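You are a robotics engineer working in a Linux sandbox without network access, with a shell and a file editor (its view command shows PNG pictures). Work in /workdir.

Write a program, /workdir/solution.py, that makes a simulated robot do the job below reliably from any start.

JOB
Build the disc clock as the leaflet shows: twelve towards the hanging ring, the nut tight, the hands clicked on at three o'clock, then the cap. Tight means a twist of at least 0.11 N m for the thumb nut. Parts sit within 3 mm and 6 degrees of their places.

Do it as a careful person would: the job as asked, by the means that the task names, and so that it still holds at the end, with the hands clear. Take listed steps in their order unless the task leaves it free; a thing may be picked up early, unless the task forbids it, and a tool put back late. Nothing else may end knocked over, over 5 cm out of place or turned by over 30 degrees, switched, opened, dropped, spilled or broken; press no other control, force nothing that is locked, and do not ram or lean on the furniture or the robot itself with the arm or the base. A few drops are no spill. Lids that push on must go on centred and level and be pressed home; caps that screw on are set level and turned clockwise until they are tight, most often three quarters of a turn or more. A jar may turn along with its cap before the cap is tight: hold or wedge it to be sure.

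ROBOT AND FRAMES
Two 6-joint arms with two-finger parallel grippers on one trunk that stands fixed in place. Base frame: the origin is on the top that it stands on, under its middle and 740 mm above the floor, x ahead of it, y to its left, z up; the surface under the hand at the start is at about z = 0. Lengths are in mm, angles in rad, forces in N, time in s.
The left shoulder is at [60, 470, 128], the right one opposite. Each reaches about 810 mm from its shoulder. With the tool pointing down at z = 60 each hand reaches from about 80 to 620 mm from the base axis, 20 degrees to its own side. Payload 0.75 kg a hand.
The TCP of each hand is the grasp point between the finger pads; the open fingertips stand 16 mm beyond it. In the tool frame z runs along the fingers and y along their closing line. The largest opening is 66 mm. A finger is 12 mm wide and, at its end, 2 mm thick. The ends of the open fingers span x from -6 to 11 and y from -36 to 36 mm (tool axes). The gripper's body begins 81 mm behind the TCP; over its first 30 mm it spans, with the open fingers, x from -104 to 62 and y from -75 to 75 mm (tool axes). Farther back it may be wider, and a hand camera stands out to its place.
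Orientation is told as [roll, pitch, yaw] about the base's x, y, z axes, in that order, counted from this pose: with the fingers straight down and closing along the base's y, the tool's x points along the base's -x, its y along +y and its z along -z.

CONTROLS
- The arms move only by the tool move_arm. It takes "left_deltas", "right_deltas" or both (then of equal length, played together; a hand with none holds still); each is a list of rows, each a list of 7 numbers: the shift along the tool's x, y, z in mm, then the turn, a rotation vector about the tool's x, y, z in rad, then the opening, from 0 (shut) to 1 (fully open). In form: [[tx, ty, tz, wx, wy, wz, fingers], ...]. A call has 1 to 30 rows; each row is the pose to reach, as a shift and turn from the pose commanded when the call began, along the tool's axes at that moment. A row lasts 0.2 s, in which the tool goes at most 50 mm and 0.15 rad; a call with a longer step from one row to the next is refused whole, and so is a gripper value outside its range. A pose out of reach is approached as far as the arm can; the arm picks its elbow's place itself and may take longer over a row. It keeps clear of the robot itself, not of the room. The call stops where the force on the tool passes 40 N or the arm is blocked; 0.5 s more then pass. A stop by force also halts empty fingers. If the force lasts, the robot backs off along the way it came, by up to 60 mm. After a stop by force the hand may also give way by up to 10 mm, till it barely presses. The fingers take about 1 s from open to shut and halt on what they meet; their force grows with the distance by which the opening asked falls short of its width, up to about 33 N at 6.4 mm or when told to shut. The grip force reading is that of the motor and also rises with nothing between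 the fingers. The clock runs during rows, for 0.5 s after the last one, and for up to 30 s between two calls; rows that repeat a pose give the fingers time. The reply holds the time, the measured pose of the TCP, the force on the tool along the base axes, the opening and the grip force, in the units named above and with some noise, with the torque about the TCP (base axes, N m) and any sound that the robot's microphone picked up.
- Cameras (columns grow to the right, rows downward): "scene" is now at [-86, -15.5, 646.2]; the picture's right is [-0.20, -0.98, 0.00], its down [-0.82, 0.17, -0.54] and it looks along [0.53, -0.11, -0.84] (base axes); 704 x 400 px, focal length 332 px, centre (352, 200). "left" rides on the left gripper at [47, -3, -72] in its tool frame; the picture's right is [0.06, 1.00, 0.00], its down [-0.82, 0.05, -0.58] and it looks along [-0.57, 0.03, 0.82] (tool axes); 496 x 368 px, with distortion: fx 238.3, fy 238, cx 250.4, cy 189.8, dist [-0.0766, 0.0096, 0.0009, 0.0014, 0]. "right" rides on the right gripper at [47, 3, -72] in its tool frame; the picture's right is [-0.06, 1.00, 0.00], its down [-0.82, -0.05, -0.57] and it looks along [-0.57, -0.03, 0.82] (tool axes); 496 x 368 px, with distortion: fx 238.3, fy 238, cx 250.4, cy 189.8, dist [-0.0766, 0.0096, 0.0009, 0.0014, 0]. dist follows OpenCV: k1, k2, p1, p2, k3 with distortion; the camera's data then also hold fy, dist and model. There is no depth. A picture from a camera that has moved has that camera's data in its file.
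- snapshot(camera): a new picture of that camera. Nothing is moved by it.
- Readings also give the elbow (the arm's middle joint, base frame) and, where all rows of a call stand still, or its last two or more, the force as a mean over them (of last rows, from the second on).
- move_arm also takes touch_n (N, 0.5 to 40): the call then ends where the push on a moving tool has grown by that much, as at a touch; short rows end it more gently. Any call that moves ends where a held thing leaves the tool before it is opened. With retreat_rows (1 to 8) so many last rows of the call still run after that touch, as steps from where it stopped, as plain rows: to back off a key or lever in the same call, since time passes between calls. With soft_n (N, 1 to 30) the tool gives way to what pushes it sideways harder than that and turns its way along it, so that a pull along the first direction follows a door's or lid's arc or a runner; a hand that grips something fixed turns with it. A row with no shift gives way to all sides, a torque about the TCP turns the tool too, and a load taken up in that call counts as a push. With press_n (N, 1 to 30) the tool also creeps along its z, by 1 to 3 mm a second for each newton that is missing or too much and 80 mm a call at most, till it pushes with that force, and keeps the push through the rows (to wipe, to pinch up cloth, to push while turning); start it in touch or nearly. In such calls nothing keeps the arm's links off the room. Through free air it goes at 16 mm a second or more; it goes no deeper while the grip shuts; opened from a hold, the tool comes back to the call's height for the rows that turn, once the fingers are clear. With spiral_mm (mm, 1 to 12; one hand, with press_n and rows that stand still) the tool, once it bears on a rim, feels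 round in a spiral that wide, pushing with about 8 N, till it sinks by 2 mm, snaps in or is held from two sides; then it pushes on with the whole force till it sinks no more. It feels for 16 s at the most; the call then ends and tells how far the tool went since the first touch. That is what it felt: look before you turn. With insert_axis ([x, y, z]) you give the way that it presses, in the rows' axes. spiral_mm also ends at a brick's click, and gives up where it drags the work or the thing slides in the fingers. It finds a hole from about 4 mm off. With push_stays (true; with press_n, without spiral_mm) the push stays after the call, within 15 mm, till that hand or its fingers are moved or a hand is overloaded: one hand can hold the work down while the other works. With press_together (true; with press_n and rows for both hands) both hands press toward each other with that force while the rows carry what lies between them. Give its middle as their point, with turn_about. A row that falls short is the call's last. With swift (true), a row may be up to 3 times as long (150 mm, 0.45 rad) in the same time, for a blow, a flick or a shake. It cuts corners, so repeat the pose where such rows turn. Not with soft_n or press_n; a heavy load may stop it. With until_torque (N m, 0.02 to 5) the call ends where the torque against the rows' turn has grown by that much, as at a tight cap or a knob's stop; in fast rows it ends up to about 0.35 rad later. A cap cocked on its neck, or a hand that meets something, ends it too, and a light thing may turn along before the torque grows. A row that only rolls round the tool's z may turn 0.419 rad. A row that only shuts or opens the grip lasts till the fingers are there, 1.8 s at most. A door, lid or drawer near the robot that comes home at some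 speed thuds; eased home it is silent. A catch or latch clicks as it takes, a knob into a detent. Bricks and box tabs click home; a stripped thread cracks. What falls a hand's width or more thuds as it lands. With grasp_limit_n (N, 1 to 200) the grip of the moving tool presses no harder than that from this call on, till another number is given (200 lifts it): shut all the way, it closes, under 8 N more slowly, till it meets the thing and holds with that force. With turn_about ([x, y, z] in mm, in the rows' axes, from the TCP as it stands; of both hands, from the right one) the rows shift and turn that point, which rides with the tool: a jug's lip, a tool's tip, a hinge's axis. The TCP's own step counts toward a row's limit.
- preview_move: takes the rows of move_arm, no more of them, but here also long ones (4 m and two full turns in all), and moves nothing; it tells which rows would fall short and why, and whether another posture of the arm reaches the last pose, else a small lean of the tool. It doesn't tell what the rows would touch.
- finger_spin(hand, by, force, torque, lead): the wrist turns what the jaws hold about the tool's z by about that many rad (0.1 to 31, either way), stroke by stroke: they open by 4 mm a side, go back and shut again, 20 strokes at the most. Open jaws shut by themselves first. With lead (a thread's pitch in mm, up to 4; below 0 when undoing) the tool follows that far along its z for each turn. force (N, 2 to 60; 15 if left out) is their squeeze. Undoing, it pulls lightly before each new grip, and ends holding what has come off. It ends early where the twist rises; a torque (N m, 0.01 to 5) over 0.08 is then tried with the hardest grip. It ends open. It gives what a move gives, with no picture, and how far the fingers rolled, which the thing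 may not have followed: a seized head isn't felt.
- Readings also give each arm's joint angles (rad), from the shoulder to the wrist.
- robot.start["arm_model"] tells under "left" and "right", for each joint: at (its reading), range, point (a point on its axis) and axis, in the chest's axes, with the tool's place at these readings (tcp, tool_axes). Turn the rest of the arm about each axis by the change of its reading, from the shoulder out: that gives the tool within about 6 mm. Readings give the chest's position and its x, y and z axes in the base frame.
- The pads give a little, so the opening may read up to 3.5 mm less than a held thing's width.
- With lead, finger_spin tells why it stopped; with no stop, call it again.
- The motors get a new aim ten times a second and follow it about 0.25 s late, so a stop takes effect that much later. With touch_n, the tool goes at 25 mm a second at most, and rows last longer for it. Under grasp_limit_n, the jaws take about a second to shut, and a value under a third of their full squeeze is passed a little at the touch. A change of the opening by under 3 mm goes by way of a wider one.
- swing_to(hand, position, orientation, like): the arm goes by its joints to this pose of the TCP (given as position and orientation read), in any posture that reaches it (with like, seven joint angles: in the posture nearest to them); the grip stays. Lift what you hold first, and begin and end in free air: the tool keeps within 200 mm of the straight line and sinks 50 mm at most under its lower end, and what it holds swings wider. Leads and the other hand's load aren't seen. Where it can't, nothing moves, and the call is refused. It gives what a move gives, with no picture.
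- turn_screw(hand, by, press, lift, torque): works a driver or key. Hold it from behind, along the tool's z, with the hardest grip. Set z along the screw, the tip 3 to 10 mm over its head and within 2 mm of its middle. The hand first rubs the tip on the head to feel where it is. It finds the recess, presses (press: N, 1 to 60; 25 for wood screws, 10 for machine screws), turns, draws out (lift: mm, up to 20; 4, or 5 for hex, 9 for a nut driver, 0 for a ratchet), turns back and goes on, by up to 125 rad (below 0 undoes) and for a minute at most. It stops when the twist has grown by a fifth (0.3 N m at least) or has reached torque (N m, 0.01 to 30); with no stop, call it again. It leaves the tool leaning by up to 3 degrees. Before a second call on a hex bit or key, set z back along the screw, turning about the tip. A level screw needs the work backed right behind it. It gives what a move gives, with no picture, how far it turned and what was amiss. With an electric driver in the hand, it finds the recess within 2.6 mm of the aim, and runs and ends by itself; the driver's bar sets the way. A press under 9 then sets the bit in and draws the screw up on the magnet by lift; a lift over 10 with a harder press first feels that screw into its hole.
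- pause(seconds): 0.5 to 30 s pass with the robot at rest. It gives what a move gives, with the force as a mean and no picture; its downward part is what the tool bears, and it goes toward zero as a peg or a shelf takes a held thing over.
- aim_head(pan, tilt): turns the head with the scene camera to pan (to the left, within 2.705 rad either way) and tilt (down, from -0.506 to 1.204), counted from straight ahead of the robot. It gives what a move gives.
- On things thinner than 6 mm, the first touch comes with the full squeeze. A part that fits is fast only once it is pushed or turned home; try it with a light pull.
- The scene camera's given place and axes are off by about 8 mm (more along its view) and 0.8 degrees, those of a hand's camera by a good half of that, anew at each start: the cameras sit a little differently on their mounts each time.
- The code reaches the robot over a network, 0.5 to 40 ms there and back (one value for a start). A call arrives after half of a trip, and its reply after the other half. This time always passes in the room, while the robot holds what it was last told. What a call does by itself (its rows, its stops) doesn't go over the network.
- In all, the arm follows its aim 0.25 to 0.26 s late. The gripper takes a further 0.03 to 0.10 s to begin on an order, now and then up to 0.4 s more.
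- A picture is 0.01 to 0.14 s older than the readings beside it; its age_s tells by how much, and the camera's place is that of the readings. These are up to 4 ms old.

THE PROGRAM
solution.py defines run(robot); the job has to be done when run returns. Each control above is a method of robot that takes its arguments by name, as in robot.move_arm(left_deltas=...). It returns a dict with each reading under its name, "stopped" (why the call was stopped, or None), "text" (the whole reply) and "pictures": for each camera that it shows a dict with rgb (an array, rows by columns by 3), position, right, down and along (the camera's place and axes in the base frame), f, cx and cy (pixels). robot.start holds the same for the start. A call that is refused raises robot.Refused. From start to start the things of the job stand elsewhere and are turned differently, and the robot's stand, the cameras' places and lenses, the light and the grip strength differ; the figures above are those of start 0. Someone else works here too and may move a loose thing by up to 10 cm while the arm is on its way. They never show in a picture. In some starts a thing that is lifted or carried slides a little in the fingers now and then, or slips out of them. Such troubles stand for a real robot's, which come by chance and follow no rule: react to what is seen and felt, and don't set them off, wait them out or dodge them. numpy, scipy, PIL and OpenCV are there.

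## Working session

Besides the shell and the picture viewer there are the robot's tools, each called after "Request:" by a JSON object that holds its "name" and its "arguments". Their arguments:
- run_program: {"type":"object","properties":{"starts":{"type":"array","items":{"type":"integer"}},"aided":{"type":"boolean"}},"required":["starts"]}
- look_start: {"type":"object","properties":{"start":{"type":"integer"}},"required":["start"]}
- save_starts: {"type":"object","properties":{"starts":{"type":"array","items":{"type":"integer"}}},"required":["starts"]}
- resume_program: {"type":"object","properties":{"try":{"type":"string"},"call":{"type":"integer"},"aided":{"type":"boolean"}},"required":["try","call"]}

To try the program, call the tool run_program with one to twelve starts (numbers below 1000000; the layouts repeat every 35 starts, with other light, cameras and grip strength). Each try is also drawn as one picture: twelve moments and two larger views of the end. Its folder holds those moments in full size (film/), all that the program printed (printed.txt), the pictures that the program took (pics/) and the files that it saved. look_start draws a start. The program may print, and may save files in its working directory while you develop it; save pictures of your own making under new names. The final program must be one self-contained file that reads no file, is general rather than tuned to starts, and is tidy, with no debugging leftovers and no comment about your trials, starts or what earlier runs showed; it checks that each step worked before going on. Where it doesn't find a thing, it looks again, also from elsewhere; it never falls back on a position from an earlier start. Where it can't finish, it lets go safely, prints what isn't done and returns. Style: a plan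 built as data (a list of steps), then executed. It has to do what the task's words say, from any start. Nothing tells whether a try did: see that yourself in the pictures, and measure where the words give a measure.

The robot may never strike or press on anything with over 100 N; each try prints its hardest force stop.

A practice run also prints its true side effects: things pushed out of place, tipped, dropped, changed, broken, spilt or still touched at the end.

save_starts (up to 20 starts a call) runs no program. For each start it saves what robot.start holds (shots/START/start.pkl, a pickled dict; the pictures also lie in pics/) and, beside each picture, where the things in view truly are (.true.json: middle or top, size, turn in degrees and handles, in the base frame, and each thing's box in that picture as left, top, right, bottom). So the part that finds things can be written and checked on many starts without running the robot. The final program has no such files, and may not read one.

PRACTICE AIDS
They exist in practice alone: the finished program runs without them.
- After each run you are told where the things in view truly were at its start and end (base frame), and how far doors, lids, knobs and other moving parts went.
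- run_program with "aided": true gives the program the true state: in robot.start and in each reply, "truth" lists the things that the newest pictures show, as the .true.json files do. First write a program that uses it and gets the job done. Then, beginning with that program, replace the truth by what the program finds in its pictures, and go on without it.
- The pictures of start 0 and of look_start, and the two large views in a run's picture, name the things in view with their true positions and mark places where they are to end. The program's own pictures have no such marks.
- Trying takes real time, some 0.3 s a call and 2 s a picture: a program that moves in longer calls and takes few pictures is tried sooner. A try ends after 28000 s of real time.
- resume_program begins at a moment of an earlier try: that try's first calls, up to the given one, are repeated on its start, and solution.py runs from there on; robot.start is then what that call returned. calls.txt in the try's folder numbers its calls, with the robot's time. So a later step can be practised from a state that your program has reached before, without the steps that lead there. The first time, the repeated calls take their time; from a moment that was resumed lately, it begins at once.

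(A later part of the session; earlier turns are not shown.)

```bash
cd /workdir; cat src/c_survey.py src/d_arm.py
```

```text
# ---------------------------------------------------------------- calibration

JOINTS = [0, 1, 3, 4, 5, 6]          # the readings list seven joints, of which the third is fixed
PLAQUE_HALF, PLAQUE_TOP = 74.7, 20.0
BOARD_HALF, BOARD_TOP = 104.8, 9.0
LANDMARKS = {
    "plaque": (square(PLAQUE_HALF, 22.0, 4.0), PLAQUE_TOP, purpleness, 0.12),
    "board": (square(BOARD_HALF, 5.0, 5.0), BOARD_TOP, warmth, 0.14),
}


def read_tool(reply, side):
    orientation = Rotation.from_euler("xyz", reply[side + "_orientation"]).as_matrix()
    return frame(reply[side + "_position"], orientation @ FINGERS_DOWN)


class Chain:
    """An arm's kinematics, as its motors see them."""

    def __init__(self, start, side):
        model = start["arm_model"][side]
        chest = frame(start["chest position"], np.array(start["chest axes"]).T)
        self.zero = np.array(model["at"])[JOINTS]
        self.limits = np.array(model["range"])[JOINTS]
        self.points = placed(chest, np.array(model["point"])[JOINTS])
        self.axes = unit(np.array(model["axis"])[JOINTS] @ chest[:3, :3].T)
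        self.tool = chest @ frame(model["tcp"], Rotation.from_matrix(np.array(model["tool_axes"]).T).as_matrix())
        self.shoulder = self.points[1]

    def links(self, joints):
        """How each link has moved since the model's posture."""
        moved, result = np.eye(4), []
        for axis, point, angle in zip(self.axes, self.points, joints - self.zero):
            rotation = turn(axis * angle)
            moved = moved @ frame(point - rotation @ point, rotation)
            result.append(moved)
        return np.array(result)

    def forward(self, joints):
        return self.links(joints)[-1] @ self.tool

    def jacobian(self, joints):
        """The tool's frame, and how it shifts and turns with each joint."""
        links = self.links(joints)
        tool = links[-1] @ self.tool
        axes = np.einsum("nij,nj->ni", links[:, :3, :3], self.axes)
        points = np.einsum("nij,nj->ni", links[:, :3, :3], self.points) + links[:, :3, 3]
        return tool, np.r_[np.cross(axes, tool[:3, 3] - points).T, axes.T]

    def solve(self, goal, joints):
        """The posture near joints that comes closest to goal."""
        weights = np.repeat([1.0, 300.0], 3)
        for _ in range(40):
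            tool, slopes = self.jacobian(joints)
            error, slopes = difference(tool, goal) * weights, slopes * weights[:, None]
            if length(error) < 0.005:
                break
            step = np.linalg.solve(slopes.T @ slopes + (1 + 10 * length(error)) * np.eye(6), slopes.T @ error)
            joints = joints + step * min(1.0, 0.4 / max(np.abs(step).max(), 1e-9))
            joints[2] = max(joints[2], 0.2)
        return joints


class Survey:
    """A Kalman filter over all that links the readings to the room.

    For each arm it holds six joint offsets, two sags and the hand camera's shift and turn on its
    mount; for the head camera its shift and turn; for plaque and board their x, y and heading.
    """

    ARM_DOUBT = np.r_[np.array([0.7, 1, 1, 2, 2, 2.5, 0.7, 0.7]) * DEG, [4.0] * 3, [0.4 * DEG] * 3]
    BLOCKS = {"left": ARM_DOUBT, "right": ARM_DOUBT, "scene": np.repeat([7.0, 0.8 * DEG], 3),
              "plaque": np.ones(3), "board": np.ones(3)}

    def __init__(self, start):
        ends = np.cumsum([len(doubt) for doubt in self.BLOCKS.values()])
        self.index = {name: np.arange(end - len(doubt), end) for (name, doubt), end in zip(self.BLOCKS.items(), ends)}
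        self.x = np.zeros(ends[-1])
        self.covariance = np.diag(np.concatenate(list(self.BLOCKS.values())) ** 2)
        self.chains = {side: Chain(start, side) for side in ("left", "right")}
        self.given_mounts = {side: inverse(read_tool(start, side)) @ Picture(side, start["pictures"][side]).read
                             for side in self.chains}
        self.last_joints = {side: chain.zero for side, chain in self.chains.items()}
        self.known = set()

    def offsets(self, side, joints, x=None):
        """How far the links stand from what the motors read."""
        own = (self.x if x is None else x)[self.index[side]]
        levers = self.chains[side].jacobian(joints)[1][2, 1:3] / [400, 300]
        return own[:6] + np.r_[0, own[6:8] * levers, 0, 0, 0]

    def tool(self, side, joints, x=None):
        return self.chains[side].forward(joints + self.offsets(side, joints, x))

    def joints_for(self, side, goal, near):
        true = self.chains[side].solve(goal, near + self.offsets(side, near))
        return true - self.offsets(side, true - self.offsets(side, true))

    def mount(self, side, x=None):
        return nudged(self.given_mounts[side], (self.x if x is None else x)[self.index[side]][8:])

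    def place(self, name, x=None):
        own = (self.x if x is None else x)[self.index[name]]
        return level_frame([own[0], own[1], 0], own[2])

    def camera(self, picture, x=None):
        if picture.name == "scene":
            return nudged(picture.read, (self.x if x is None else x)[self.index["scene"]])
        return self.tool(picture.name, picture.joints, x) @ self.mount(picture.name, x)

    def loosen(self, name, doubt):
        index = self.index[name][:len(doubt)]
        self.covariance[index, index] += np.square(doubt)

    def reset(self, name, place, shift_doubt, turn_doubt):
        """Takes a landmark to be about at place, whatever was known of it."""
        index = self.index[name]
        self.x[index] = place[0, 3], place[1, 3], heading(place)
        self.covariance[index], self.covariance[:, index] = 0, 0
        self.loosen(name, [shift_doubt, shift_doubt, turn_doubt])
        self.known.add(name)

    def fit(self, picture, index, views, outline, reaches):
        """Fits the states at index to the picture, without taking the result over."""
        def whole(part):
            x = self.x.copy()
            x[index] = part
            return x
        return Fit(picture, lambda part: views(whole(part)), outline, self.x[index],
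                   self.covariance[np.ix_(index, index)], reaches)

    def accept(self, index, fit):
        before = self.covariance[np.ix_(index, index)]
        gain = np.linalg.solve(before, self.covariance[index]).T
        self.x = self.x + gain @ (fit.x - self.x[index])
        self.covariance = self.covariance + gain @ (fit.covariance - before) @ gain.T
        self.covariance = (self.covariance + self.covariance.T) / 2

    def register(self, picture, joints=None):
        """Gives the picture its frames as far as they are known."""
        if joints is not None:
            side = picture.name
            picture.joints = self.chains[side].solve(picture.read @ inverse(self.given_mounts[side]), joints)
            picture.tool = self.tool(side, picture.joints)
            picture.hide_fingers(self.mount(side))
        picture.camera = self.camera(picture)

    def measure_fingers(self, picture):
        """Finds where the camera sits from the fingertips in its picture. Tells whether that worked."""
        side = picture.name
        edges = []
        for sign in (-1, 1):
            front = np.array([FINGER_FRONT, sign * picture.width / 2, FINGER_END])
            back = np.array([FINGER_BACK, sign * picture.width / 2, FINGER_END])
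            for origin, end, normal, spots in (
                    (front, back, [0, -sign, 0], np.linspace(0.2, 0.8, 10)),
                    (front, front + [1.82, sign * 4.49, -10], [1, 0, 0], np.linspace(0.4, 1.4, 10)),
                    (back, back + [-3.1, sign * 0.53, -10], [0, -sign, 0], np.linspace(0.2, 1.2, 10))):
                edges.append(Edge(origin + spots[:, None] * (end - origin), [normal] * 10, darkness, 0.25,
                                  tangents=[unit(end - origin)] * 10))
        index = self.index[side][8:]
        fit = self.fit(picture, index, lambda x: {"fingers": inverse(self.mount(side, x))},
                       lambda name, view: edges, (30, 16, 8, 4, 2, 2))
        if fit.share("fingers") > 0.75:
            self.accept(index, fit)
        return fit.share("fingers") > 0.75

    def sight_landmarks(self, picture):
        """Corrects everything by the landmarks in the picture. Returns those that were not in place."""
        if picture.name != "scene":
            travelled = length((picture.joints - self.last_joints[picture.name])[:5])
            self.last_joints[picture.name] = picture.joints
            self.loosen(picture.name, np.full(6, (0.02 + 0.1 * min(travelled, 1.0) ** 0.5) * DEG))

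        def outline(name, view):
            shape, top, quality, contrast = LANDMARKS[name]
            return [Wall(shape, 0 if picture.name == "scene" else None, top, quality, contrast, 0.8).edge(view)]

        names, doubted, missing = sorted(self.known), [], []
        while names:
            index = np.concatenate([self.index[name] for name in [picture.name] + names])

            def views(x):
                room = inverse(self.camera(picture, x))
                return {name: room @ self.place(name, x) for name in names}
            fit = self.fit(picture, index, views, outline, self.reaches(picture, index, views))
            worst = min(names, key=lambda name: fit.share(name) if fit.hits[name] >= 10 else 0)
            if fit.share(worst) > 0.45 and fit.hits[worst] >= 10:
                self.accept(index, fit)
                break
            if fit.expected[worst] >= 40 and worst not in doubted:
                doubted.append(worst)
                self.loosen(worst, [6, 6, 4 * DEG])
            else:
                names.remove(worst)
                missing += [worst] * (worst in doubted)
        picture.landmarks = {name: fit.hits[name] for name in names}
        picture.camera = self.camera(picture)
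        if picture.name != "scene":
            picture.tool = self.tool(picture.name, picture.joints)
        return missing

    def reaches(self, picture, index, views):
        """Search widths in pixels, from what the present doubt calls for down to the finest."""
        root = np.linalg.cholesky(self.covariance[np.ix_(index, index)])
        corners = np.array([[a, b, 10.0] for a in (-70, 70) for b in (-70, 70)])

        def spots(x):
            return np.concatenate([placed(view, corners) for view in views(x).values()])
        middle, spread = spots(self.x), 0
        for column in root.T:
            x = self.x.copy()
            x[index] += column
            spread = spread + ((spots(x) - middle) ** 2).sum(1)
        widest = 3 * np.median(np.sqrt(spread) / np.linalg.norm(middle, axis=1)) * picture.focal[0]
        return [reach for reach in (40, 24, 14) if reach < 1.7 * widest] + [8, 4, 2, 2]


# ---------------------------------------------------------------- arms

FULL_OPENING = 66.0
PLAY = np.array([0.27, 0.7, 0.5, 0.2, 0.2, 0.35]) * DEG     # how far a joint trails its aim by friction
STIFFNESS = np.array([43, 265, 227, 10, 37, 10.4]) * 1e3      # N mm per rad
DETOUR = np.array([1.0, -1.5, -1.5, 1.5, 1.5, 0.0]) * DEG   # where a repeatable approach starts from


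class Arm:
    """Moves one arm to frames in the room, allowing for its sag and its friction.

    joints is the posture that the motors read; aim is the posture that they are taken to be told.
    """

    def __init__(self, robot, survey, side):
        self.robot, self.survey, self.side = robot, survey, side
        self.chain = survey.chains[side]
        self.opening, self.sounds = FULL_OPENING, ""
        self.read(robot.start)
        self.aim = self.joints + self.sag(self.joints)

    def read(self, reply):
        side = self.side
        self.reply = reply
        self.joints = self.chain.solve(read_tool(reply, side), np.array(reply[side + "_joint angles"])[JOINTS])
        self.twist = -reply[side + "_ft_torque"][2]
        self.width = reply[side + "_gripper_width"]
        self.force = np.array(reply.get(side + "_mean force", reply[side + "_ft_force"]))
        self.sounds += "".join(line for line in reply.get("text", "").splitlines() if line.startswith("heard"))

    @property
    def tool(self):
        return self.survey.tool(self.side, self.joints)

    def sag(self, joints):
        levers = self.chain.jacobian(joints)[1][2, 1:3]
        return np.r_[0, levers * [0.95 / 500, 0.25 / 300], 0, 0, 0] * DEG

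    def posture(self, goal):
        """The readings at which the tool is at goal, or None if it is out of reach."""
        away = goal[:3, 3] - self.chain.shoulder
        waist = np.arctan2(away[1], away[0])
        sense = np.sign(self.chain.axes[0, 2])
        near = np.array([sense * waist, 0, 1.6, 0, 1.6, sense * wrapped(waist - tool_yaw(goal))])
        joints = self.survey.joints_for(self.side, goal, near)
        joints[5] = wrapped(joints[5])
        inside = np.all((joints > self.chain.limits[:, 0] + 0.05) & (joints < self.chain.limits[:, 1] - 0.05))
        return joints if inside and length(difference(self.survey.tool(self.side, joints), goal)[:3]) < 0.5 else None

    def frame_at(self, position, roll):
        """The tool pointing down at position, with the wrist at about this roll."""
        away = np.subtract(position, self.chain.shoulder)
        return tool_frame(position, np.arctan2(away[1], away[0]) - roll * np.sign(self.chain.axes[0, 2]))

    def send(self, aims, **options):
        """One call of move_arm. Returns why it stopped, or None."""
        origin, rows = inverse(self.chain.forward(self.aim)), []
        for aim in aims:
            step = origin @ self.chain.forward(aim)
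            rows.append([*step[:3, 3].tolist(), *turn_vector(step[:3, :3]).tolist(), self.opening / FULL_OPENING])
        self.read(self.robot.move_arm(**{self.side + "_deltas": rows}, **options))
        stopped = self.reply["stopped"]
        self.aim = self.joints + self.sag(self.joints) if stopped else aims[-1]
        return stopped

    def follow(self, postures, hold=2, trust=1.0, **options):
        """Leads the joints through postures. trust is how far the outcome corrects the believed aim."""
        before, friction, aims = self.joints, np.clip(self.aim - self.joints - self.sag(self.joints), -PLAY, PLAY), [self.aim]
        moved = np.zeros(6, bool)
        for joints in postures:
            friction = np.clip(friction + 8 * (joints - before), -PLAY, PLAY)
            moved |= np.abs(joints - self.joints) > 0.5 * DEG
            last, aim = aims[-1], joints + self.sag(joints) + friction
            step = difference(self.chain.forward(last), self.chain.forward(aim))
            count = int(max(length(step[:3]) / 45, length(step[3:]) / 0.14)) + 1
            aims += [last + (aim - last) * (k + 1) / count for k in range(count)]
            before = joints
        aims = aims[1:] + aims[-1:] * hold
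        for first in range(0, len(aims), 30):
            stopped = self.send(aims[first:first + 30], **options)
            if stopped:
                return stopped
        self.aim = self.aim + trust * moved * (self.joints - postures[-1])
        return None

    def line(self, goal, step, joints=None):
        """Postures that take the tool straight to goal, by about step mm a row."""
        joints = self.joints if joints is None else joints
        start, end = self.survey.tool(self.side, joints), self.posture(goal)
        if end is None:
            raise Trouble(f"the {self.side} hand cannot reach {goal[:3, 3].round()}")
        change = end - joints
        turning = abs(change[0] - change[5]) + length(change[3:5]) / 2
        count = int(max(length(goal[:3, 3] - start[:3, 3]) / step, turning / 0.11, abs(change[0]) / 0.11)) + 1
        postures = []
        for share in np.arange(1, count + 1) / count:
            near = joints + share * change
            between = frame(start[:3, 3] + share * (goal[:3, 3] - start[:3, 3]), self.survey.tool(self.side, near)[:3, :3])
            postures.append(self.survey.joints_for(self.side, between, near))
        return postures

    def move(self, postures, **options):
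        """Moves through free air."""
        stopped = self.follow(postures, **options)
        if stopped:
            raise Trouble(f"the {self.side} arm was stopped: {stopped}")

    def go(self, goal, step=28.0, **options):
        self.move(self.line(goal, step), **options)

    def land(self, goal, tolerance, tries=8, point=(0, 0, FINGER_END)):
        """Comes to goal from the same side again and again, till point on the tool is on its spot."""
        end = self.posture(goal)
        for attempt in range(tries):
            self.follow([end + DETOUR * share for share in (0.6, 1, 1, 0.75, 0.5, 0.25, 0)], 3, 1 / (attempt + 1))
            error = placed(self.tool, point) - placed(goal, point)
            if length(error[:2]) < tolerance:
                break
        return error

    def push(self, force, rows=3, **options):
        """Sets the aims so that the tool, where it stands, exerts this force. No force lets the arm rest."""
        give = self.chain.jacobian(self.joints)[1][:3].T @ np.asarray(force, float) / STIFFNESS
        aim = self.joints + self.sag(self.joints) + give + np.clip(4 * give, -PLAY, PLAY)
        return self.send([self.aim + (aim - self.aim) * min(1, (k + 1) / rows) for k in range(rows + 3)], **options)

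    def wiggle(self, error, size):
        """Scans to and fro with waist and wrist, round where the tool would be without error. The push stays."""
        levers = self.chain.jacobian(self.joints)[1][:2, [0, 4]]
        middle = self.joints[[0, 4]] - np.linalg.solve(levers, error[:2])
        swing = size / np.linalg.norm(levers, axis=0) + PLAY[[0, 4]]
        aims = np.tile(self.aim, (30, 1))
        aims[:, [0, 4]] = middle + swing * np.sin(np.outer(np.minimum(np.arange(1, 31) / 27, 1), [9, 2]) * np.pi)
        return self.send(list(aims))

    def roll(self, angle, step=0.4, **options):
        """Turns the wrist alone, clockwise as seen from above. Returns why it stopped, or None."""
        count = int(abs(angle) / step) + 1
        rows = [[0, 0, 0, 0, 0, float(angle * min(k + 1, count) / count), self.opening / FULL_OPENING] for k in range(count + 2)]
        self.read(self.robot.move_arm(**{self.side + "_deltas": rows}, **options))
        stopped = self.reply["stopped"]
        self.aim = self.aim - np.r_[np.zeros(5), angle * np.sign(self.chain.axes[5, 2])]
        if stopped:
            self.aim = self.joints + self.sag(self.joints)
        return stopped

    def grip(self, opening, **options):
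        self.opening = float(np.clip(opening, 0, FULL_OPENING))
        self.send([self.aim] * 3, **options)

    def snapshot(self):
        return self.robot.snapshot(camera=self.side)["pictures"][self.side]

    def look(self):
        picture = Picture(self.side, self.snapshot(), self.width)
        self.survey.register(picture, self.joints)
        return picture
```

```bash
cd /workdir; cat src/e_parts.py src/f_room.py
```

```text
# ---------------------------------------------------------------- the parts

PAD_MIDDLE = 3.0                     # where along the tool's x a part is held
SPINDLE_TIP = 73.0
DIAL_RADIUS, DIAL_FACE = 60.0, 38.2
STUDS = [50 * bearing(k * np.pi / 2) for k in range(4)]     # the red one, at twelve, comes first
HOUR_BLADE = [7.5, 25, 36], [2.4, 5, 0]
MINUTE_BLADE = [7.5, 38, 55], [2.3, 3.6, 0]


@dataclass(eq=False)
class Part:
    """A part of the clock. Its frame lies in its underside, on its hole, with x along its blade or to twelve."""

    name: str
    shape: Shape
    probe: Probe
    grips: list                      # frames of the tool in the part's frame
    width: float                     # between the fingers
    radius: float
    height: float
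    seat: float                      # the height of its underside in the finished clock
    period: float = 0.0              # the turn after which it is the same again; 0 if it is round
    direction: float = 0.0           # of its x axis, counted from the ring
    entry: float = SPINDLE_TIP       # the height at which it first meets the work
    rest: float = 0.0                # the height of the stand on which it may lie
    click: float = 0.0               # the most force that is used to click it home
    hand: str = "right"


def hole(radius, height):
    return Wall(circle(radius, int(8 + 4 * radius)), height, height)


def grip(tips, degrees, spot=(0, 0, 0), along=PAD_MIDDLE):
    """The tool over spot, with its fingertips at height tips."""
    return tool_frame(spot + UP * (tips + FINGER_END), degrees * DEG) @ frame((-along, 0, 0))


def all_round(tips, along=PAD_MIDDLE):
    return [grip(tips, degrees, along=along) for degrees in range(0, 360, 15)]


def clock_hand(name, outline, bore, quality, contrast, seat, direction):
    return Part(
        name, Shape(Wall(circle(7.45, 28, gap=0.5), 0.3, 8), Wall(blade(*outline, 1.5), 7.3, 8), hole(bore, 8)),
        Probe([Cue(circle(7.5, 6, gap=0.8), 7, (2.5, 5), quality, contrast),
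               Cue(blade(*outline, 6), 8, (2.5, 5), quality, contrast)], 2.0, 2 * np.pi),
        [grip(2.5, degrees) for degrees in (0, 180, -20, 20, 160, 200)], width=15, radius=7.5, height=8,
        seat=seat, period=2 * np.pi, direction=direction, rest=17, click=14)


MOVEMENT = Part(
    "movement", Shape(Wall(square(27.75, 3, 3), 1.7, 15), Post(4.0, 22, 38), Post(2.75, 41, 48), Post(1.6, 51, 60)),
    Probe([Cue(square(28, 3, 11), 8, (7, 9), darkness, 0.6)], 4.0, np.pi / 2),
    [grip(9.5, degrees) for degrees in range(0, 360, 90)], width=56, radius=34, height=16,
    seat=12, period=np.pi / 2, entry=PLAQUE_TOP, click=14)
SPACER = Part(
    "spacer", Shape(Wall(circle(16, 48), 0.8, 8.1), hole(4.45, 9)),
    Probe([Cue(circle(16, 16), 4, (5, 6), darkness, 0.45)], 2.5),
    all_round(2.0), width=32, radius=16, height=8, seat=29)
DIAL = Part(
    "dial", Shape(Wall(circle(DIAL_RADIUS, 100), 0, 1.2), *[Wall(circle(5.3, 16, stud[:2]), 1.2, 10.5) for stud in STUDS]),
    Probe([Cue(circle(DIAL_RADIUS, 24), 0, (4, 7), darkness, 0.5),
           Cue(circle(5.3, 8, STUDS[0][:2]), 8, (3, 5), redness, 0.3)], 2.5, 2 * np.pi),
    [grip(3.2, 90 * k + side, stud) for k, stud in enumerate(STUDS) for side in (-90, 90)],
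    width=10.6, radius=DIAL_RADIUS, height=11, seat=37, period=2 * np.pi, rest=29.5, hand="left")
WASHER = Part(
    "washer", Shape(Wall(circle(12.4, 40), 2, 2), hole(4.4, 2)),
    Probe([Cue(circle(12.5, 12), 2, (3.5, 4.5), yellowness, 0.3)], 2.0),
    all_round(-2.0), width=25, radius=12.5, height=2, seat=DIAL_FACE, rest=17)
NUT = Part(
    "nut", Shape(Wall(circle(11.75, 40), 9.3, 9.3), hole(4.25, 9.3)),
    Probe([Cue(circle(12, 12), 8, (3.5, 5), coolness, 0.25), Cue(circle(4, 8), 9, (3.5, 4.5), darkness, 0.4)], 1.5),
    all_round(2.0, along=1.0), width=23.5, radius=12, height=9.3, seat=40.2)
HOUR_HAND = clock_hand("hour hand", HOUR_BLADE, 2.9, paleness, 0.4, seat=51, direction=-np.pi / 2)
MINUTE_HAND = clock_hand("minute hand", MINUTE_BLADE, 1.9, yellowness, 0.25, seat=60, direction=0)
CAP = Part(
    "cap", Shape(Wall(circle(6.45, 32), 0.3, 9.2)),
    Probe([Cue(circle(6.5, 10), 7, (3, 6), redness, 0.3)], 2.0),
    all_round(3.0), width=13, radius=6.5, height=11.5, seat=69.3, click=18)


# ---------------------------------------------------------------- the room

TABLE = (-40, -560), (480, 420)      # the lowest and the highest x and y at which things are looked for
SIDE_LIMIT = 560.0                   # how far to the left an elbow may swing
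LEAFLET_FOOT, LEAFLET_HALF, LEAFLET_TOP = 96.0, 210.0, 265.0
RING = np.array([81.0, 0.0, 0.0])
HAND_POINTS = np.array([[x, side * y, z] for side in (-1, 1) for x, y, z in (
    (3, 36, 16), (5, 58, -30), (-25, 75, -81), (30, 75, -81), (62, 25, -81), (62, 25, -125),
    (-70, 40, -81), (-104, 25, -81), (-104, 25, -125))], float)


def leaflet_cue():
    """The front of the tent card: its foot and the lower parts of its two sides."""
    rise = np.arange(20, 160, 30.0)
    back = LEAFLET_FOOT * (rise / LEAFLET_TOP - 1)
    points = [(-LEAFLET_FOOT, y) for y in np.linspace(-200, 200, 14)] + [
        (x, side * LEAFLET_HALF) for side in (-1, 1) for x in back]
    normals = [(-1, 0)] * 14 + [(0, side) for side in (-1, 1) for _ in back]
    return Cue((np.array(points), np.array(normals)), np.r_[np.zeros(14), rise, rise], (5, 7), brightness, 0.12)


PROBES = {
    "plaque": Probe([Cue(square(PLAQUE_HALF, 22, 18), 12, (8, 10), purpleness, 0.12)], 4.0, np.pi / 2),
    "board": Probe([Cue(square(BOARD_HALF, 5, 25), 6, (8, 8), warmth, 0.15)], 4.0, np.pi / 2),
    "leaflet": Probe([leaflet_cue()], 3.0),
    "ring": Probe([Cue([half[[0, 1, 2, -3, -2, -1]] for half in circle(10, 14, RING[:2])], 8, (0, 7), yellowness, 0.25)], 2.0),
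}


class Room:
    """What is known of the table: where its fixtures are, what is built and what is in the way."""

    def __init__(self, robot, survey):
        self.robot, self.survey = robot, survey
        self.head = self.leaflet = None
        self.built = []

    @property
    def plaque(self):
        return self.survey.place("plaque")

    def seat(self, part):
        """The part's frame in the finished clock."""
        return self.plaque @ level_frame(UP * part.seat, part.direction)

    def glance(self, pan=0.0, tilt=1.12):
        """A picture of the head camera, with the leaflet and what is printed on it hidden."""
        if self.head != (pan, tilt):
            self.robot.aim_head(pan=pan, tilt=tilt)
            self.survey.loosen("scene", np.repeat([3.0, 0.3 * DEG], 3))
            self.head = pan, tilt
        picture = Picture("scene", self.robot.snapshot(camera="scene")["pictures"]["scene"])
        self.survey.register(picture)
        if self.leaflet is None:
            (score, place), = PROBES["leaflet"].search(picture, ((250, -300), (560, 300)), 0, yaws=np.arange(-0.3, 0.31, 0.03))
            self.leaflet = place if score > 0.62 else None
        self.hide_leaflet(picture)
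        return picture

    def hide_leaflet(self, picture):
        if self.leaflet is not None:
            along, up = np.meshgrid(np.linspace(-1, 1, 22), np.linspace(0, 1, 14))
            face = np.c_[LEAFLET_FOOT * (up.ravel() - 1), LEAFLET_HALF * along.ravel(), LEAFLET_TOP * up.ravel()]
            face = placed(inverse(picture.camera) @ self.leaflet, face)
            face = face[face[:, 2] > 0.6 * np.linalg.norm(face[:, :2], axis=1)]
            if len(face) > 2:
                picture.hide(cv2.convexHull(picture.pixels(face).astype(np.float32))[:, 0])

    def find_landmark(self, name, picture):
        """Looks for plaque or board all over the picture. Of the ways round, the nearest to the known one is taken."""
        (score, place), = PROBES[name].search(picture, TABLE, 0)
        if score > 0.6:
            before = heading(self.survey.place(name))
            self.survey.reset(name, level_frame(place[:3, 3], before + wrapped(heading(place) - before, np.pi / 2)), 15, 4 * DEG)
        return score > 0.6

    def ring_scores(self, picture):
        return np.array([PROBES["ring"].score(picture, turned(self.plaque, k * np.pi / 2)) for k in range(4)])

    def ground(self, points):
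        """The height of what lies under the points."""
        def within(name, half):
            return np.abs(placed(inverse(self.survey.place(name)), points)[..., :2]).max(-1) < half
        height = np.maximum(within("board", BOARD_HALF) * BOARD_TOP, within("plaque", PLAQUE_HALF) * PLAQUE_TOP)
        if DIAL in self.built:
            return np.where(apart(points, self.plaque[:3, 3]) < DIAL_RADIUS, DIAL_FACE, height)
        if MOVEMENT in self.built:
            return np.where(within("plaque", MOVEMENT.width / 2), MOVEMENT.seat + MOVEMENT.height, height)
        return height

    def may_lie(self, points):
        """Where a loose part can be, as against things that look like one."""
        taken = [((0, 0, 0), 60), (placed(self.plaque, RING), 13)]
        taken += [(chain.shoulder, 105) for chain in self.survey.chains.values()]
        if self.built:
            taken.append((self.plaque[:3, 3], 14 if SPACER in self.built else 30))
        if DIAL in self.built:
            taken += [(stud, 10) for stud in placed(self.seat(DIAL), STUDS)]
        return np.all([apart(points, np.array(spot)) > radius for spot, radius in taken], axis=0)

    def resting(self, part, spot, yaw):
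        """The ways in which the part can lie at about this spot: flat, on its stand or against the board's edge."""
        spot = spot * [1, 1, 0]
        around = spot + at_height(circle(5, 8)[0], 0)
        heights = set(self.ground(around).tolist())
        if part.rest and (part is DIAL or BOARD_TOP in heights):
            heights.add(part.rest)
        ways = [level_frame(spot + height * UP, yaw) for height in heights]
        board = self.survey.place("board")
        own = placed(inverse(board), spot)
        beyond = own - np.clip(own, 5 - BOARD_HALF, BOARD_HALF - 5)
        if 0 < length(beyond) < part.radius + 8 and part is not DIAL:
            axis, tilt = np.cross(UP, board[:3, :3] @ unit(beyond)), 0.3
            for _ in range(4):
                tilt = np.arctan2(BOARD_TOP, max(length(beyond) - 7, 0) + part.radius * np.cos(tilt))
            ways += [nudged(level_frame(spot, yaw), np.r_[UP * part.radius * np.sin(angle), axis * angle])
                     for angle in tilt * np.array([0.7, 0.85, 1, 1.2])]
        return ways

    def clearance(self, arm, joints):
        """The gap between the arm and the tall things: the head's pole, the arms' bases, the leaflet and the wall."""
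        points = placed(self.survey.tool(arm.side, joints), HAND_POINTS)
        gaps = [apart(points, np.zeros(2)) - 28, apart(points, arm.chain.shoulder) - 60]
        if self.leaflet is not None:
            x, y, z = placed(inverse(self.leaflet), points).T
            front = unit([LEAFLET_TOP, LEAFLET_FOOT]) @ [-x - LEAFLET_FOOT, z]
            gaps.append(np.max([front, np.abs(y) - LEAFLET_HALF, z - LEAFLET_TOP], axis=0))
        elbow = placed(arm.chain.links(joints)[1], arm.chain.points[2] - [60, 0, 0])
        return min(np.min(gaps), SIDE_LIMIT - elbow[1])

    def strain(self, arm, goal, roll=0.0):
        """How awkward it is for the arm to stand at goal, if its wrist should be at about this roll."""
        joints = arm.posture(goal)
        if joints is None:
            return np.inf
        return 0.05 * max(0, 30 - self.clearance(arm, joints)) ** 2 + abs(joints[5] - roll) + 30 * max(0, abs(joints[5]) - 2.75)
```

```bash
cd /workdir; cat src/g_builder.py src/h_plan.py
```

```text
# ---------------------------------------------------------------- the work

CARRY = 114.0                        # the height of the TCP at which hand and load pass over everything
PARK = {"left": tool_frame((280, 380, 220), 0), "right": tool_frame((280, -330, 220), 0)}
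OPEN_SPACE = {"left": (230, 230, CARRY), "right": (230, -210, CARRY)}
HEAD_POSES = [(0.0, 1.12), (-0.45, 1.0), (0.45, 1.0), (0.0, 0.85)]
EASY_REACH = 548.0                   # from the right shoulder to the plaque's middle
NUT_STROKE = 2.35                    # the wrist rolls from minus this to plus this


class Builder:
    """Finds, fetches and mounts the parts."""

    def __init__(self, robot):
        self.survey = Survey(robot.start)
        self.room = Room(robot, self.survey)
        self.arms = {side: Arm(robot, self.survey, side) for side in PARK}
        self.ring_votes = np.zeros(4)

    # ------------------------------------------------------------ getting about

    def travel(self, arm, goal):
        """Up, across and down to goal, by the first way that has room enough."""
        start, end, room = arm.tool, arm.posture(goal), self.room
        if end is None:
            raise Trouble(f"the {arm.side} hand cannot reach {goal[:3, 3].round()}")
        towards = unit((goal - start)[:3, 3] * [1, 1, 0])
        spot = OPEN_SPACE[arm.side]
        detour = [arm.frame_at(spot, joints[5]) for joints in (arm.joints, end)]
        wanted = min(15, room.clearance(arm, arm.joints) - 2, room.clearance(arm, end) - 2)
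        best = -np.inf, None
        for slant, between in ((0, []), (0, detour), (60, []), (60, detour)):
            rise = [raised(start, min(CARRY, start[2, 3] + 16)), raised(shifted(start, slant * towards), CARRY)]
            postures = [arm.joints]
            try:
                for corner in rise * int(start[2, 3] < CARRY - 4) + between + [raised(goal, CARRY), goal]:
                    if length(difference(self.survey.tool(arm.side, postures[-1]), corner) * np.repeat([1, 50], 3)) > 1:
                        postures += arm.line(corner, 26.0 if corner is not goal else 16.0, postures[-1])
                        postures.append(postures[-1])
            except Trouble:
                continue
            best = max(best, (min(room.clearance(arm, joints) for joints in postures), postures), key=lambda way: way[0])
            if best[0] >= wanted:
                break
        if best[1] is None:
            raise Trouble(f"there is no way for the {arm.side} hand to {goal[:3, 3].round()}")
        arm.move(best[1], hold=3)

    def viewpoint(self, arm, spot, height, roll=0.0, back=0.0):
        """A comfortable frame for the tool, from which its camera sees spot."""
        frames = [arm.frame_at(spot * [1, 1, 0] + height * UP, each) @ frame((distance, 0, 0))
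                  for each in np.arange(-2.5, 2.6, 0.25) for distance in (back, back + 25, back - 25, back - 50)]
        return min(frames, key=lambda each: self.room.strain(arm, each, roll) + abs(apart(each[:3, 3], spot) - abs(back)) / 12)

    def park(self, arm):
        self.travel(arm, PARK[arm.side])

    # ------------------------------------------------------------ looking

    def look(self, arm, hidden=None):
        """A picture of the hand's camera, placed by the landmarks. hidden is the outline of a load in the tool's frame."""
        picture = arm.look()
        clear = picture.clear.copy()
        if hidden is not None:
            picture.hide(picture.pixels(placed(inverse(self.survey.mount(arm.side)), hidden)))
        if self.survey.sight_landmarks(picture):
            self.glance()
            self.survey.sight_landmarks(picture)
        picture.clear = clear
        return picture

    def glance(self, pose=HEAD_POSES[0]):
        """A picture of the head camera. Plaque and board are found anew if they are not where they were."""
        picture = self.room.glance(*pose)
        lost = (set(LANDMARKS) - self.survey.known).union(self.survey.sight_landmarks(picture))
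        if [name for name in sorted(lost) if self.room.find_landmark(name, picture)]:
            self.survey.sight_landmarks(picture)
        return picture

    def take_bearings(self):
        for arm in self.arms.values():
            arm.opening = FULL_OPENING
            self.park(arm)
        for pose in HEAD_POSES:
            self.glance(pose)
            if self.survey.known == set(LANDMARKS) and self.room.leaflet is not None:
                break
        if self.survey.known != set(LANDMARKS):
            raise Trouble("the plaque or the parts board is not to be seen")

    def calibrate(self, side, views):
        """Shows the landmarks to a hand's camera. Each view names one, a height and a roll of the wrist."""
        arm, fingers_seen, sightings = self.arms[side], False, 0
        arm.opening = FULL_OPENING
        for name, height, roll in views:
            self.travel(arm, self.viewpoint(arm, self.survey.place(name)[:3, 3], height, roll, back=35))
            if not fingers_seen:
                fingers_seen = self.survey.measure_fingers(Picture(side, arm.snapshot(), arm.width))
            picture = self.look(arm)
            sightings += name in picture.landmarks
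            if "plaque" in picture.landmarks:
                self.ring_votes = np.maximum(self.ring_votes, self.room.ring_scores(picture))
        if not fingers_seen or sightings < len(views) - 1:
            raise Trouble(f"the {side} hand's camera could not be matched with the table")

    def draw_plaque_near(self):
        """Pulls the plaque by its pocket towards the right arm, if that could hardly reach it."""
        arm, plaque = self.arms["left"], self.room.plaque
        way = (self.arms["right"].chain.shoulder - plaque[:3, 3]) * [1, 1, 0]
        if length(way) > EASY_REACH + 8:
            shift = unit(way) * min(length(way) - EASY_REACH, 44)
            yaw = np.arctan2(way[1], way[0])
            start = min((tool_frame(plaque[:3, 3] + UP * (15.5 + FINGER_END), yaw + side) @ frame((-PAD_MIDDLE, 0, 0))
                         for side in (-np.pi / 2, np.pi / 2)), key=lambda each: self.room.strain(arm, each))
            arm.opening = 20
            self.travel(arm, shifted(start, 15 * UP))
            arm.go(start, 5)
            arm.go(shifted(start, shift + unit(way) * 15), 5)
            arm.go(shifted(start, shift + unit(way) * 8), 5)
            arm.opening = FULL_OPENING / 2
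            self.survey.reset("plaque", shifted(plaque, shift), 8, 8 * DEG)
            self.travel(arm, self.viewpoint(arm, self.room.plaque[:3, 3], 130, back=35))
            arm.grip(FULL_OPENING)
            self.look(arm)
            if apart(self.room.plaque[:3, 3], self.arms["right"].chain.shoulder) > EASY_REACH + 25:
                raise Trouble("the plaque is too far from the right arm")
        self.park(arm)

    def find_ring(self):
        """Turns the plaque's frame so that its x axis points to the hanging ring."""
        arm = self.arms["right"]
        for k in range(5):
            second, first = np.sort(self.ring_votes)[-2:]
            if first > max(0.5, second + 0.25):
                self.survey.x[self.survey.index["plaque"][2]] += self.ring_votes.argmax() * np.pi / 2
                return
            if k < 4:
                self.travel(arm, self.viewpoint(arm, placed(turned(self.room.plaque, k * np.pi / 2), RING), CARRY, back=20))
                self.ring_votes[k] = self.room.ring_scores(self.look(arm))[k]
        raise Trouble("the hanging ring is not to be seen")

    # ------------------------------------------------------------ finding parts

    def overviews(self, arm):
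        """Pictures of the table, from more and more places."""
        yield self.glance()
        board, plaque = self.survey.place("board")[:3, 3], self.room.plaque[:3, 3]
        spots = {"right": [board, plaque, board + [0, -130, 0], board + [-120, 0, 0], board + [130, -80, 0]],
                 "left": [plaque + [0, 150, 0], plaque]}[arm.side]
        for number, spot in enumerate(spots):
            self.travel(arm, self.viewpoint(arm, spot, 150, back=20))
            picture = self.look(arm)
            self.room.hide_leaflet(picture)
            yield picture
            if number == 1:
                self.park(arm)
                yield from (self.glance(pose) for pose in HEAD_POSES[:2])

    def find(self, arm, part):
        """Returns the part's frame and the close picture that shows it."""
        def allowed(points):
            return (self.room.may_lie(points) | (part is DIAL)) & (apart(points, arm.chain.shoulder) < 590)

        arm.opening, refuted = FULL_OPENING, []
        for overview in self.overviews(arm):
            for score, rough in part.probe.search(overview, TABLE, part.rest or BOARD_TOP / 2, allowed, count=3):
                if score > 0.5 and sum(apart(spot, rough[:3, 3]) < 12 for spot in refuted) < 2:
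                    height = max(100, self.room.ground(rough[:3, 3]) + 90) + 15 * (part.radius > 30)
                    self.travel(arm, self.viewpoint(arm, rough[:3, 3], height))
                    picture = self.look(arm)
                    place = self.locate(part, picture, rough, allowed)
                    if place is not None:
                        return place, picture
                    refuted.append(rough[:3, 3])
        raise Trouble(f"the {part.name} is not to be found")

    def locate(self, part, picture, rough, allowed=None):
        """The part's frame in a close picture, if it lies near rough. With allowed, it is first sought by its colours."""
        spot, yaw, spread = rough[:3, 3], heading(rough), 3
        if allowed:
            (score, near), = part.probe.search(picture, (spot[:2] - 30, spot[:2] + 30), spot[2], allowed)
            spot, yaw, spread = near[:3, 3] if score > 0.4 else spot, heading(near), 12
        guesses = [way for change in (np.arange(-spread, spread + 1, 3) if part.period else [0])
                   for way in self.room.resting(part, spot, yaw + change * DEG)]
        fit = part.shape.fit(picture, picture.camera, guesses, (14, 14), [2, 2, 1.2, 0.04, 0.04, 0.05], tries=3)
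        return fit.frame if fit.quality > 0.55 and part.probe.score(picture, fit.frame) > 0.3 else None

    # ------------------------------------------------------------ taking parts

    def grasp(self, part, place, grip):
        """The tool's frame for this grip. A round part that leans is taken from straight above."""
        if lean(place) < (15 if part.period else 0) * DEG:
            level = lean(place) < 3.5 * DEG
            tool = (level_frame(place[:3, 3], heading(place)) if level else place) @ grip
        else:
            middle = placed(place, UP * part.height / 2)
            tool = level_frame(middle - UP * part.height / 2, heading(place)) @ grip
        tips = placed(tool, [[x, y * part.width / 2, FINGER_END] for x in (-3, 10) for y in (-1.4, -1, 1, 1.4)])
        return shifted(tool, UP * max(0, (self.room.ground(tips) + 0.6 - tips[:, 2]).max()) * (not part.period))

    def choose_grip(self, arm, part, place, picture):
        """The grip that has room at the fingertips and suits the arm both here and at the clock."""
        def cost(grip):
            tool = self.grasp(part, place, grip)
            total = self.room.strain(arm, tool) + self.room.strain(arm, shifted(tool, 25 * UP))
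            if part.period > np.pi:
                total += self.room.strain(arm, self.room.seat(part) @ grip) + self.room.strain(arm, raised(self.room.seat(part) @ grip, CARRY))
                total += 8 * abs(np.sin(tool_yaw(grip))) * (part is not DIAL)
            if not part.period:
                if lean(place) > 10 * DEG:
                    total += 300 * (place[:3, 2] @ tool[:3, 1] / np.sin(lean(place))) ** 2
                total += 150 * picture.clutter(placed(tool, [
                    [x, side * (part.width / 2 + y), FINGER_END - 2] for x in range(-5, 13, 2) for y in range(4, 15, 2) for side in (-1, 1)]))
            return total
        costs = [cost(grip) for grip in part.grips]
        if min(costs) == np.inf:
            raise Trouble(f"the {part.name} is out of reach")
        return part.grips[np.argmin(costs)]

    def pick_up(self, arm, part):
        """Finds the part, takes it and lifts it a little. Returns its frame in the tool's."""
        for _ in range(4):
            rough, picture = self.find(arm, part)
            grip = self.choose_grip(arm, part, rough, picture)
            arm.opening = min(part.width + 15, FULL_OPENING)
            self.travel(arm, self.grasp(part, rough, grip) @ frame((0, 0, -part.height - 12)))
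            picture = self.look(arm)
            place = self.locate(part, picture, rough)
            if place is not None:
                break
        else:
            raise Trouble(f"the {part.name} does not show where it was seen")
        if not part.period:
            place = turned(place, heading(rough) - heading(place))
        tool = self.grasp(part, place, grip)
        arm.land(tool @ frame((0, 0, -part.height - 4)), 1.0, tries=3)
        arm.go(tool, 4, trust=0)
        held = inverse(arm.tool) @ place
        held[1, 3] = (inverse(tool) @ place)[1, 3]
        arm.grip(0)
        self.survey.loosen("board", [1, 1, 0.5 * DEG])
        if abs(arm.width + 1 - part.width) > 3.5:
            raise Trouble(f"the fingers did not get hold of the {part.name}")
        arm.go(tool @ frame((0, 0, -14)), 4, trust=0)
        return self.check_hold(arm, part, held, arm.look())

    def check_hold(self, arm, part, held, picture):
        """Where the part sits in the fingers now, by the picture."""
        if arm.width < part.width - 5:
            raise Trouble(f"the {part.name} slipped out of the fingers")
        mount, shape = self.survey.mount(arm.side), part.shape
        turns = np.arange(-9, 10, 3) * DEG if part.period > np.pi else [0]
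        fit = shape.fit(picture, mount, [turned(held, angle) for angle in turns], (3, 8), [2, 0.8, 0.6, 0.015, 0.03, 0.05])
        if fit.quality < 0.85:
            guesses = [nudged(fit.frame, np.array([0, 0, sunk, 0, pitch * DEG, 0])) for sunk in (-2, 1, 4, 7) for pitch in range(-30, 31, 6)]
            slid = shape.fit(picture, mount, guesses, (3, 22), [2, 0.8, 3, 0.015, 0.1, 0.05], tries=3)
            fit = slid if slid.quality > fit.quality + 0.12 else fit
        if fit.quality < 0.4:
            raise Trouble(f"the {part.name} does not show in the fingers")
        return fit.frame

    def lay_down(self, arm, part, held):
        """Puts the part on a free, flat spot near by, so that it can be taken better."""
        picture, here, best = self.look(arm), arm.tool, (np.inf, None)
        ring = at_height(np.vstack([circle(radius, 16)[0] for radius in np.linspace(3, part.radius + 12, 6)]), 0)
        for shift in np.vstack([at_height(circle(distance, 12)[0], 0) for distance in (30, 55, 80, 120)]):
            spot = placed(here @ held, np.zeros(3)) * [1, 1, 0] + shift
            ground = self.room.ground(spot + ring)
            lowest = placed(here @ held, at_height(circle(part.radius, 12)[0], 0))[:, 2].min()
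            tips = placed(here, [0, 0, FINGER_END])[2]
            tool = shifted(here, shift + UP * (ground[0] + 1 - min(lowest, tips)))
            if np.ptp(ground) == 0 and ground[0] <= BOARD_TOP and self.room.may_lie(spot + ring).all():
                cost = 200 * picture.clutter(spot + ring + ground[0] * UP) + self.room.strain(arm, tool) + length(shift) / 20
                best = min(best, (cost, tool), key=lambda each: each[0])
        if best[1] is None:
            raise Trouble(f"there is no free spot for the {part.name}")
        self.travel(arm, shifted(best[1], 10 * UP))
        arm.go(best[1], 3, trust=0)
        self.let_go(arm, part)

    def let_go(self, arm, part):
        arm.grip(min(part.width + 10, FULL_OPENING))
        arm.go(shifted(arm.tool, 18 * UP), 5, trust=0)

    # ------------------------------------------------------------ mounting parts

    def put_on(self, arm, part, held):
        """Carries the held part to the clock and lowers it into its place. Returns whether it got there."""
        def goal(height):
            return shifted(turned(self.room.seat(part), spin), UP * (height - part.seat)) @ inverse(held)

        roll = -NUT_STROKE if part is NUT else 0
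        spins = np.arange(0, 2 * np.pi - 0.01, part.period or 15 * DEG)
        spin = min(spins, key=lambda each: sum(self.room.strain(arm, raised(turned(self.room.seat(part), each) @ inverse(held), z), roll) for z in (0, CARRY)))
        self.travel(arm, raised(goal(part.entry + 12), CARRY - 14))
        for attempt in range(3):
            picture = self.look(arm, placed(held, at_height(circle(part.radius + 2, 24)[0], 0)))
            held = self.check_hold(arm, part, held, picture)
            if lean(held) > (12 if part.period else 7) * DEG:
                self.lay_down(arm, part, held)
                return False
            if "plaque" in picture.landmarks and apart(arm.tool[:3, 3], goal(0)[:3, 3]) < 8:
                break
            self.travel(arm, raised(goal(part.entry + 12), CARRY - 14))
        else:
            raise Trouble("the plaque does not show under the hand")
        arm.go(goal(part.entry + 10), 8)
        arm.land(goal(part.entry + 4), 0.45, point=held[:3, 3])
        arm.sounds = ""
        done = self.lower(arm, part, held, goal)
        self.survey.loosen("plaque", [2, 2, 2 * DEG])
        if not done:
            raise Trouble(f"the {part.name} does not go on")
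        return True

    def lower(self, arm, part, held, goal):
        """Goes down by short steps and wiggles where the part is held up. Returns whether it is home."""
        def height():
            return (arm.tool @ held)[2, 3]

        floor = part.seat + max(0, FINGER_END - held[2, 3]) + 7 * (part is NUT)
        wiggles = [1.0, 1.6, 1.6, 2.4, 2.4]
        while wiggles:
            before = height()
            if "snap" in arm.sounds and before < floor + 2.5 or before < floor + 1.5 and not part.click:
                return True
            arm.follow(arm.line(goal(max(before - 3, floor - part.click)), 1.6), trust=0)
            if height() > before - 1.0:
                if part.click and height() < floor + 3:
                    for force in np.linspace(0.5, 1, 3) * part.click:
                        if "snap" not in arm.sounds:
                            arm.push(-force * UP)
                if "snap" not in arm.sounds:
                    arm.wiggle((arm.tool @ held - goal(0) @ held)[:3, 3], wiggles.pop(0))
        return False

    def inspect(self, arm, part):
        """Looks at the clock from above. Returns the part's frame, counted from its seat, if it shows about there."""
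        arm.opening = FULL_OPENING
        self.travel(arm, self.viewpoint(arm, self.room.plaque[:3, 3], CARRY, roll=arm.joints[5], back=15))
        picture, seat = self.look(arm), self.room.seat(part)
        guesses = [turned(seat, angle * DEG) for angle in (range(-18, 19, 3) if part.period else [0])]
        fit = part.shape.fit(picture, picture.camera, guesses, (7, 7), [2, 2, 1, *[0.05 if part is DIAL else 0.02] * 2, 0.05])
        return inverse(seat) @ fit.frame if fit.quality > 0.45 and "plaque" in picture.landmarks else None

    def mount(self, part):
        """Fetches the part, puts it on the clock and checks that it is there."""
        arm = self.arms[part.hand]
        for _ in range(3):
            held = self.pick_up(arm, part)
            if lean(held) > (12 if part.period else 7) * DEG:
                self.lay_down(arm, part, held)
            elif self.put_on(arm, part, held):
                break
        else:
            raise Trouble(f"the {part.name} does not sit straight in the fingers")
        if part is NUT:
            self.run_nut_down(arm)
        arm.push([0, 0, 0])
        self.let_go(arm, part)
        off = self.inspect(arm, part)
        if off is None or length(off[:3, 3]) > 4.5 or abs(heading(off)) > 5 * DEG:
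            raise Trouble(f"the {part.name} is not in its place")
        self.room.built.append(part)

    def seat_dial(self):
        """Pushes the dial by its rim till its hole drops over the spacer's collar. On the collar it lies aslant."""
        arm = self.arms[DIAL.hand]
        for _ in range(5):
            off = self.inspect(arm, DIAL)
            if off is None:
                raise Trouble("the dial does not show on the clock")
            if lean(off) < 1.3 * DEG and length(off[:2, 3]) < 1.3:
                self.park(arm)
                return
            dial = self.room.seat(DIAL) @ off
            way = unit((self.room.plaque - dial)[:3, 3] * [1, 1, 0] - 40 * dial[:3, 2] * [1, 1, 0])
            rim = (dial[:3, 3] - DIAL_RADIUS * way) * [1, 1, 0] + (31 + FINGER_END) * UP
            yaw = np.arctan2(way[1], way[0])
            faces = [(shifted(tool_frame(rim, yaw + angle * DEG) @ frame((-along, 0, 0)), -depth * way), penalty)
                     for angle, along, depth, penalty in ((180, 0, 9.2, 0), (0, 0, 2.8, 2), (90, 3.5, 4, 4), (-90, 3.5, 4, 4))]
            touch = min(faces, key=lambda face: self.room.strain(arm, face[0]) + face[1])[0]
            arm.opening = 0
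            self.travel(arm, shifted(touch, -7 * way))
            arm.go(shifted(touch, (length(off[:2, 3]) + 1.2) * way), 1.5, trust=0)
            arm.go(shifted(touch, -7 * way), 4, trust=0)
            self.survey.loosen("plaque", [2, 2, 1 * DEG])
        raise Trouble("the dial does not drop over the spacer's collar")

    def regrip_nut(self, arm, roll, along, tips):
        """Opens, rolls the wrist back and takes the nut again."""
        arm.push([0, 0, 0])
        arm.grip(NUT.width + 11)
        arm.roll(roll - arm.joints[5])
        self.survey.loosen("plaque", [1.5, 1.5, 2 * DEG])
        self.look(arm)
        arm.go(arm.frame_at(self.room.plaque[:3, 3] + UP * (tips + FINGER_END), roll) @ frame((-along, 0, 0)), 2, trust=0)
        arm.grip(0)
        if abs(arm.width + 1 - NUT.width) > 2:
            raise Trouble("the fingers did not get hold of the nut")

    def run_nut_down(self, arm):
        """Turns the nut stroke by stroke, pressing so that the plaque stays put, till it meets the washer."""
        for stroke in range(14):
            if stroke:
                self.regrip_nut(arm, -NUT_STROKE, 1.0, 44.0)
            arm.push(-4 * UP)
            if arm.roll(NUT_STROKE - arm.joints[5], 0.25, until_torque=0.1) and stroke >= 5:
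                return
        raise Trouble("the nut does not run down")

    def tighten_nut(self):
        arm = self.arms[NUT.hand]
        arm.opening = NUT.width + 11
        goal = arm.frame_at(self.room.plaque[:3, 3] + UP * (43 + FINGER_END), -0.5) @ frame((-3.5, 0, 0))
        self.travel(arm, shifted(goal, 16 * UP))
        self.look(arm)
        goal = arm.frame_at(self.room.plaque[:3, 3] + UP * (43 + FINGER_END), -0.5) @ frame((-3.5, 0, 0))
        arm.land(shifted(goal, 10 * UP), 0.7, tries=4)
        arm.go(goal, 3, trust=0)
        arm.grip(0)
        arm.push(-5 * UP)
        for _ in range(14):
            arm.roll(0.05)
        arm.roll(-0.02)
        arm.push([0, 0, 0])
        self.let_go(arm, NUT)
        self.inspect(arm, DIAL)

    def clear_hands(self):
        for arm in self.arms.values():
            self.park(arm)

    def back_off(self):
        """After trouble: lets go of what is held, low over the table, and lifts the hands."""
        for arm in self.arms.values():
            arm.push([0, 0, 0])
            if arm.opening == 0 and arm.width > 3:
                arm.grip(min(arm.width + 10, FULL_OPENING))
            if arm.tool[2, 3] < CARRY - 20:
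                arm.follow(arm.line(shifted(arm.tool, 20 * UP), 5), trust=0)


# ---------------------------------------------------------------- the plan

PLAN = [
    ("find the plaque and the parts board", Builder.take_bearings, ()),
    ("calibrate the left arm", Builder.calibrate, ("left", [("plaque", 170, 0), ("plaque", 120, 1.5), ("plaque", 120, -1.5)])),
    ("bring the plaque within reach", Builder.draw_plaque_near, ()),
    ("calibrate the right arm", Builder.calibrate, ("right", [("board", 190, 0), ("board", 130, 1.5), ("plaque", 120, 1.2), ("plaque", 120, -1.2)])),
    ("find the hanging ring", Builder.find_ring, ()),
    ("press the movement into the plaque", Builder.mount, (MOVEMENT,)),
    ("put the spacer on", Builder.mount, (SPACER,)),
    ("make room for the left arm", Builder.clear_hands, ()),
    ("lay the dial on, twelve towards the ring", Builder.mount, (DIAL,)),
    ("centre the dial on the spacer", Builder.seat_dial, ()),
    ("put the washer on", Builder.mount, (WASHER,)),
    ("screw the nut down", Builder.mount, (NUT,)),
    ("tighten the nut", Builder.tighten_nut, ()),
    ("click the hour hand on at three", Builder.mount, (HOUR_HAND,)),
    ("click the minute hand on at twelve", Builder.mount, (MINUTE_HAND,)),
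    ("press the cap on", Builder.mount, (CAP,)),
    ("take the hands clear", Builder.clear_hands, ()),
]


def run(robot):
    builder = Builder(robot)
    for number, (name, action, arguments) in enumerate(PLAN):
        try:
            action(builder, *arguments)
        except (Trouble, robot.Refused) as trouble:
            builder.back_off()
            print(f"Gave up: {trouble}.")
            print("Not done: " + "; ".join(name for name, *_ in PLAN[number:]) + ".")
            return
    print("The clock is built.")
```

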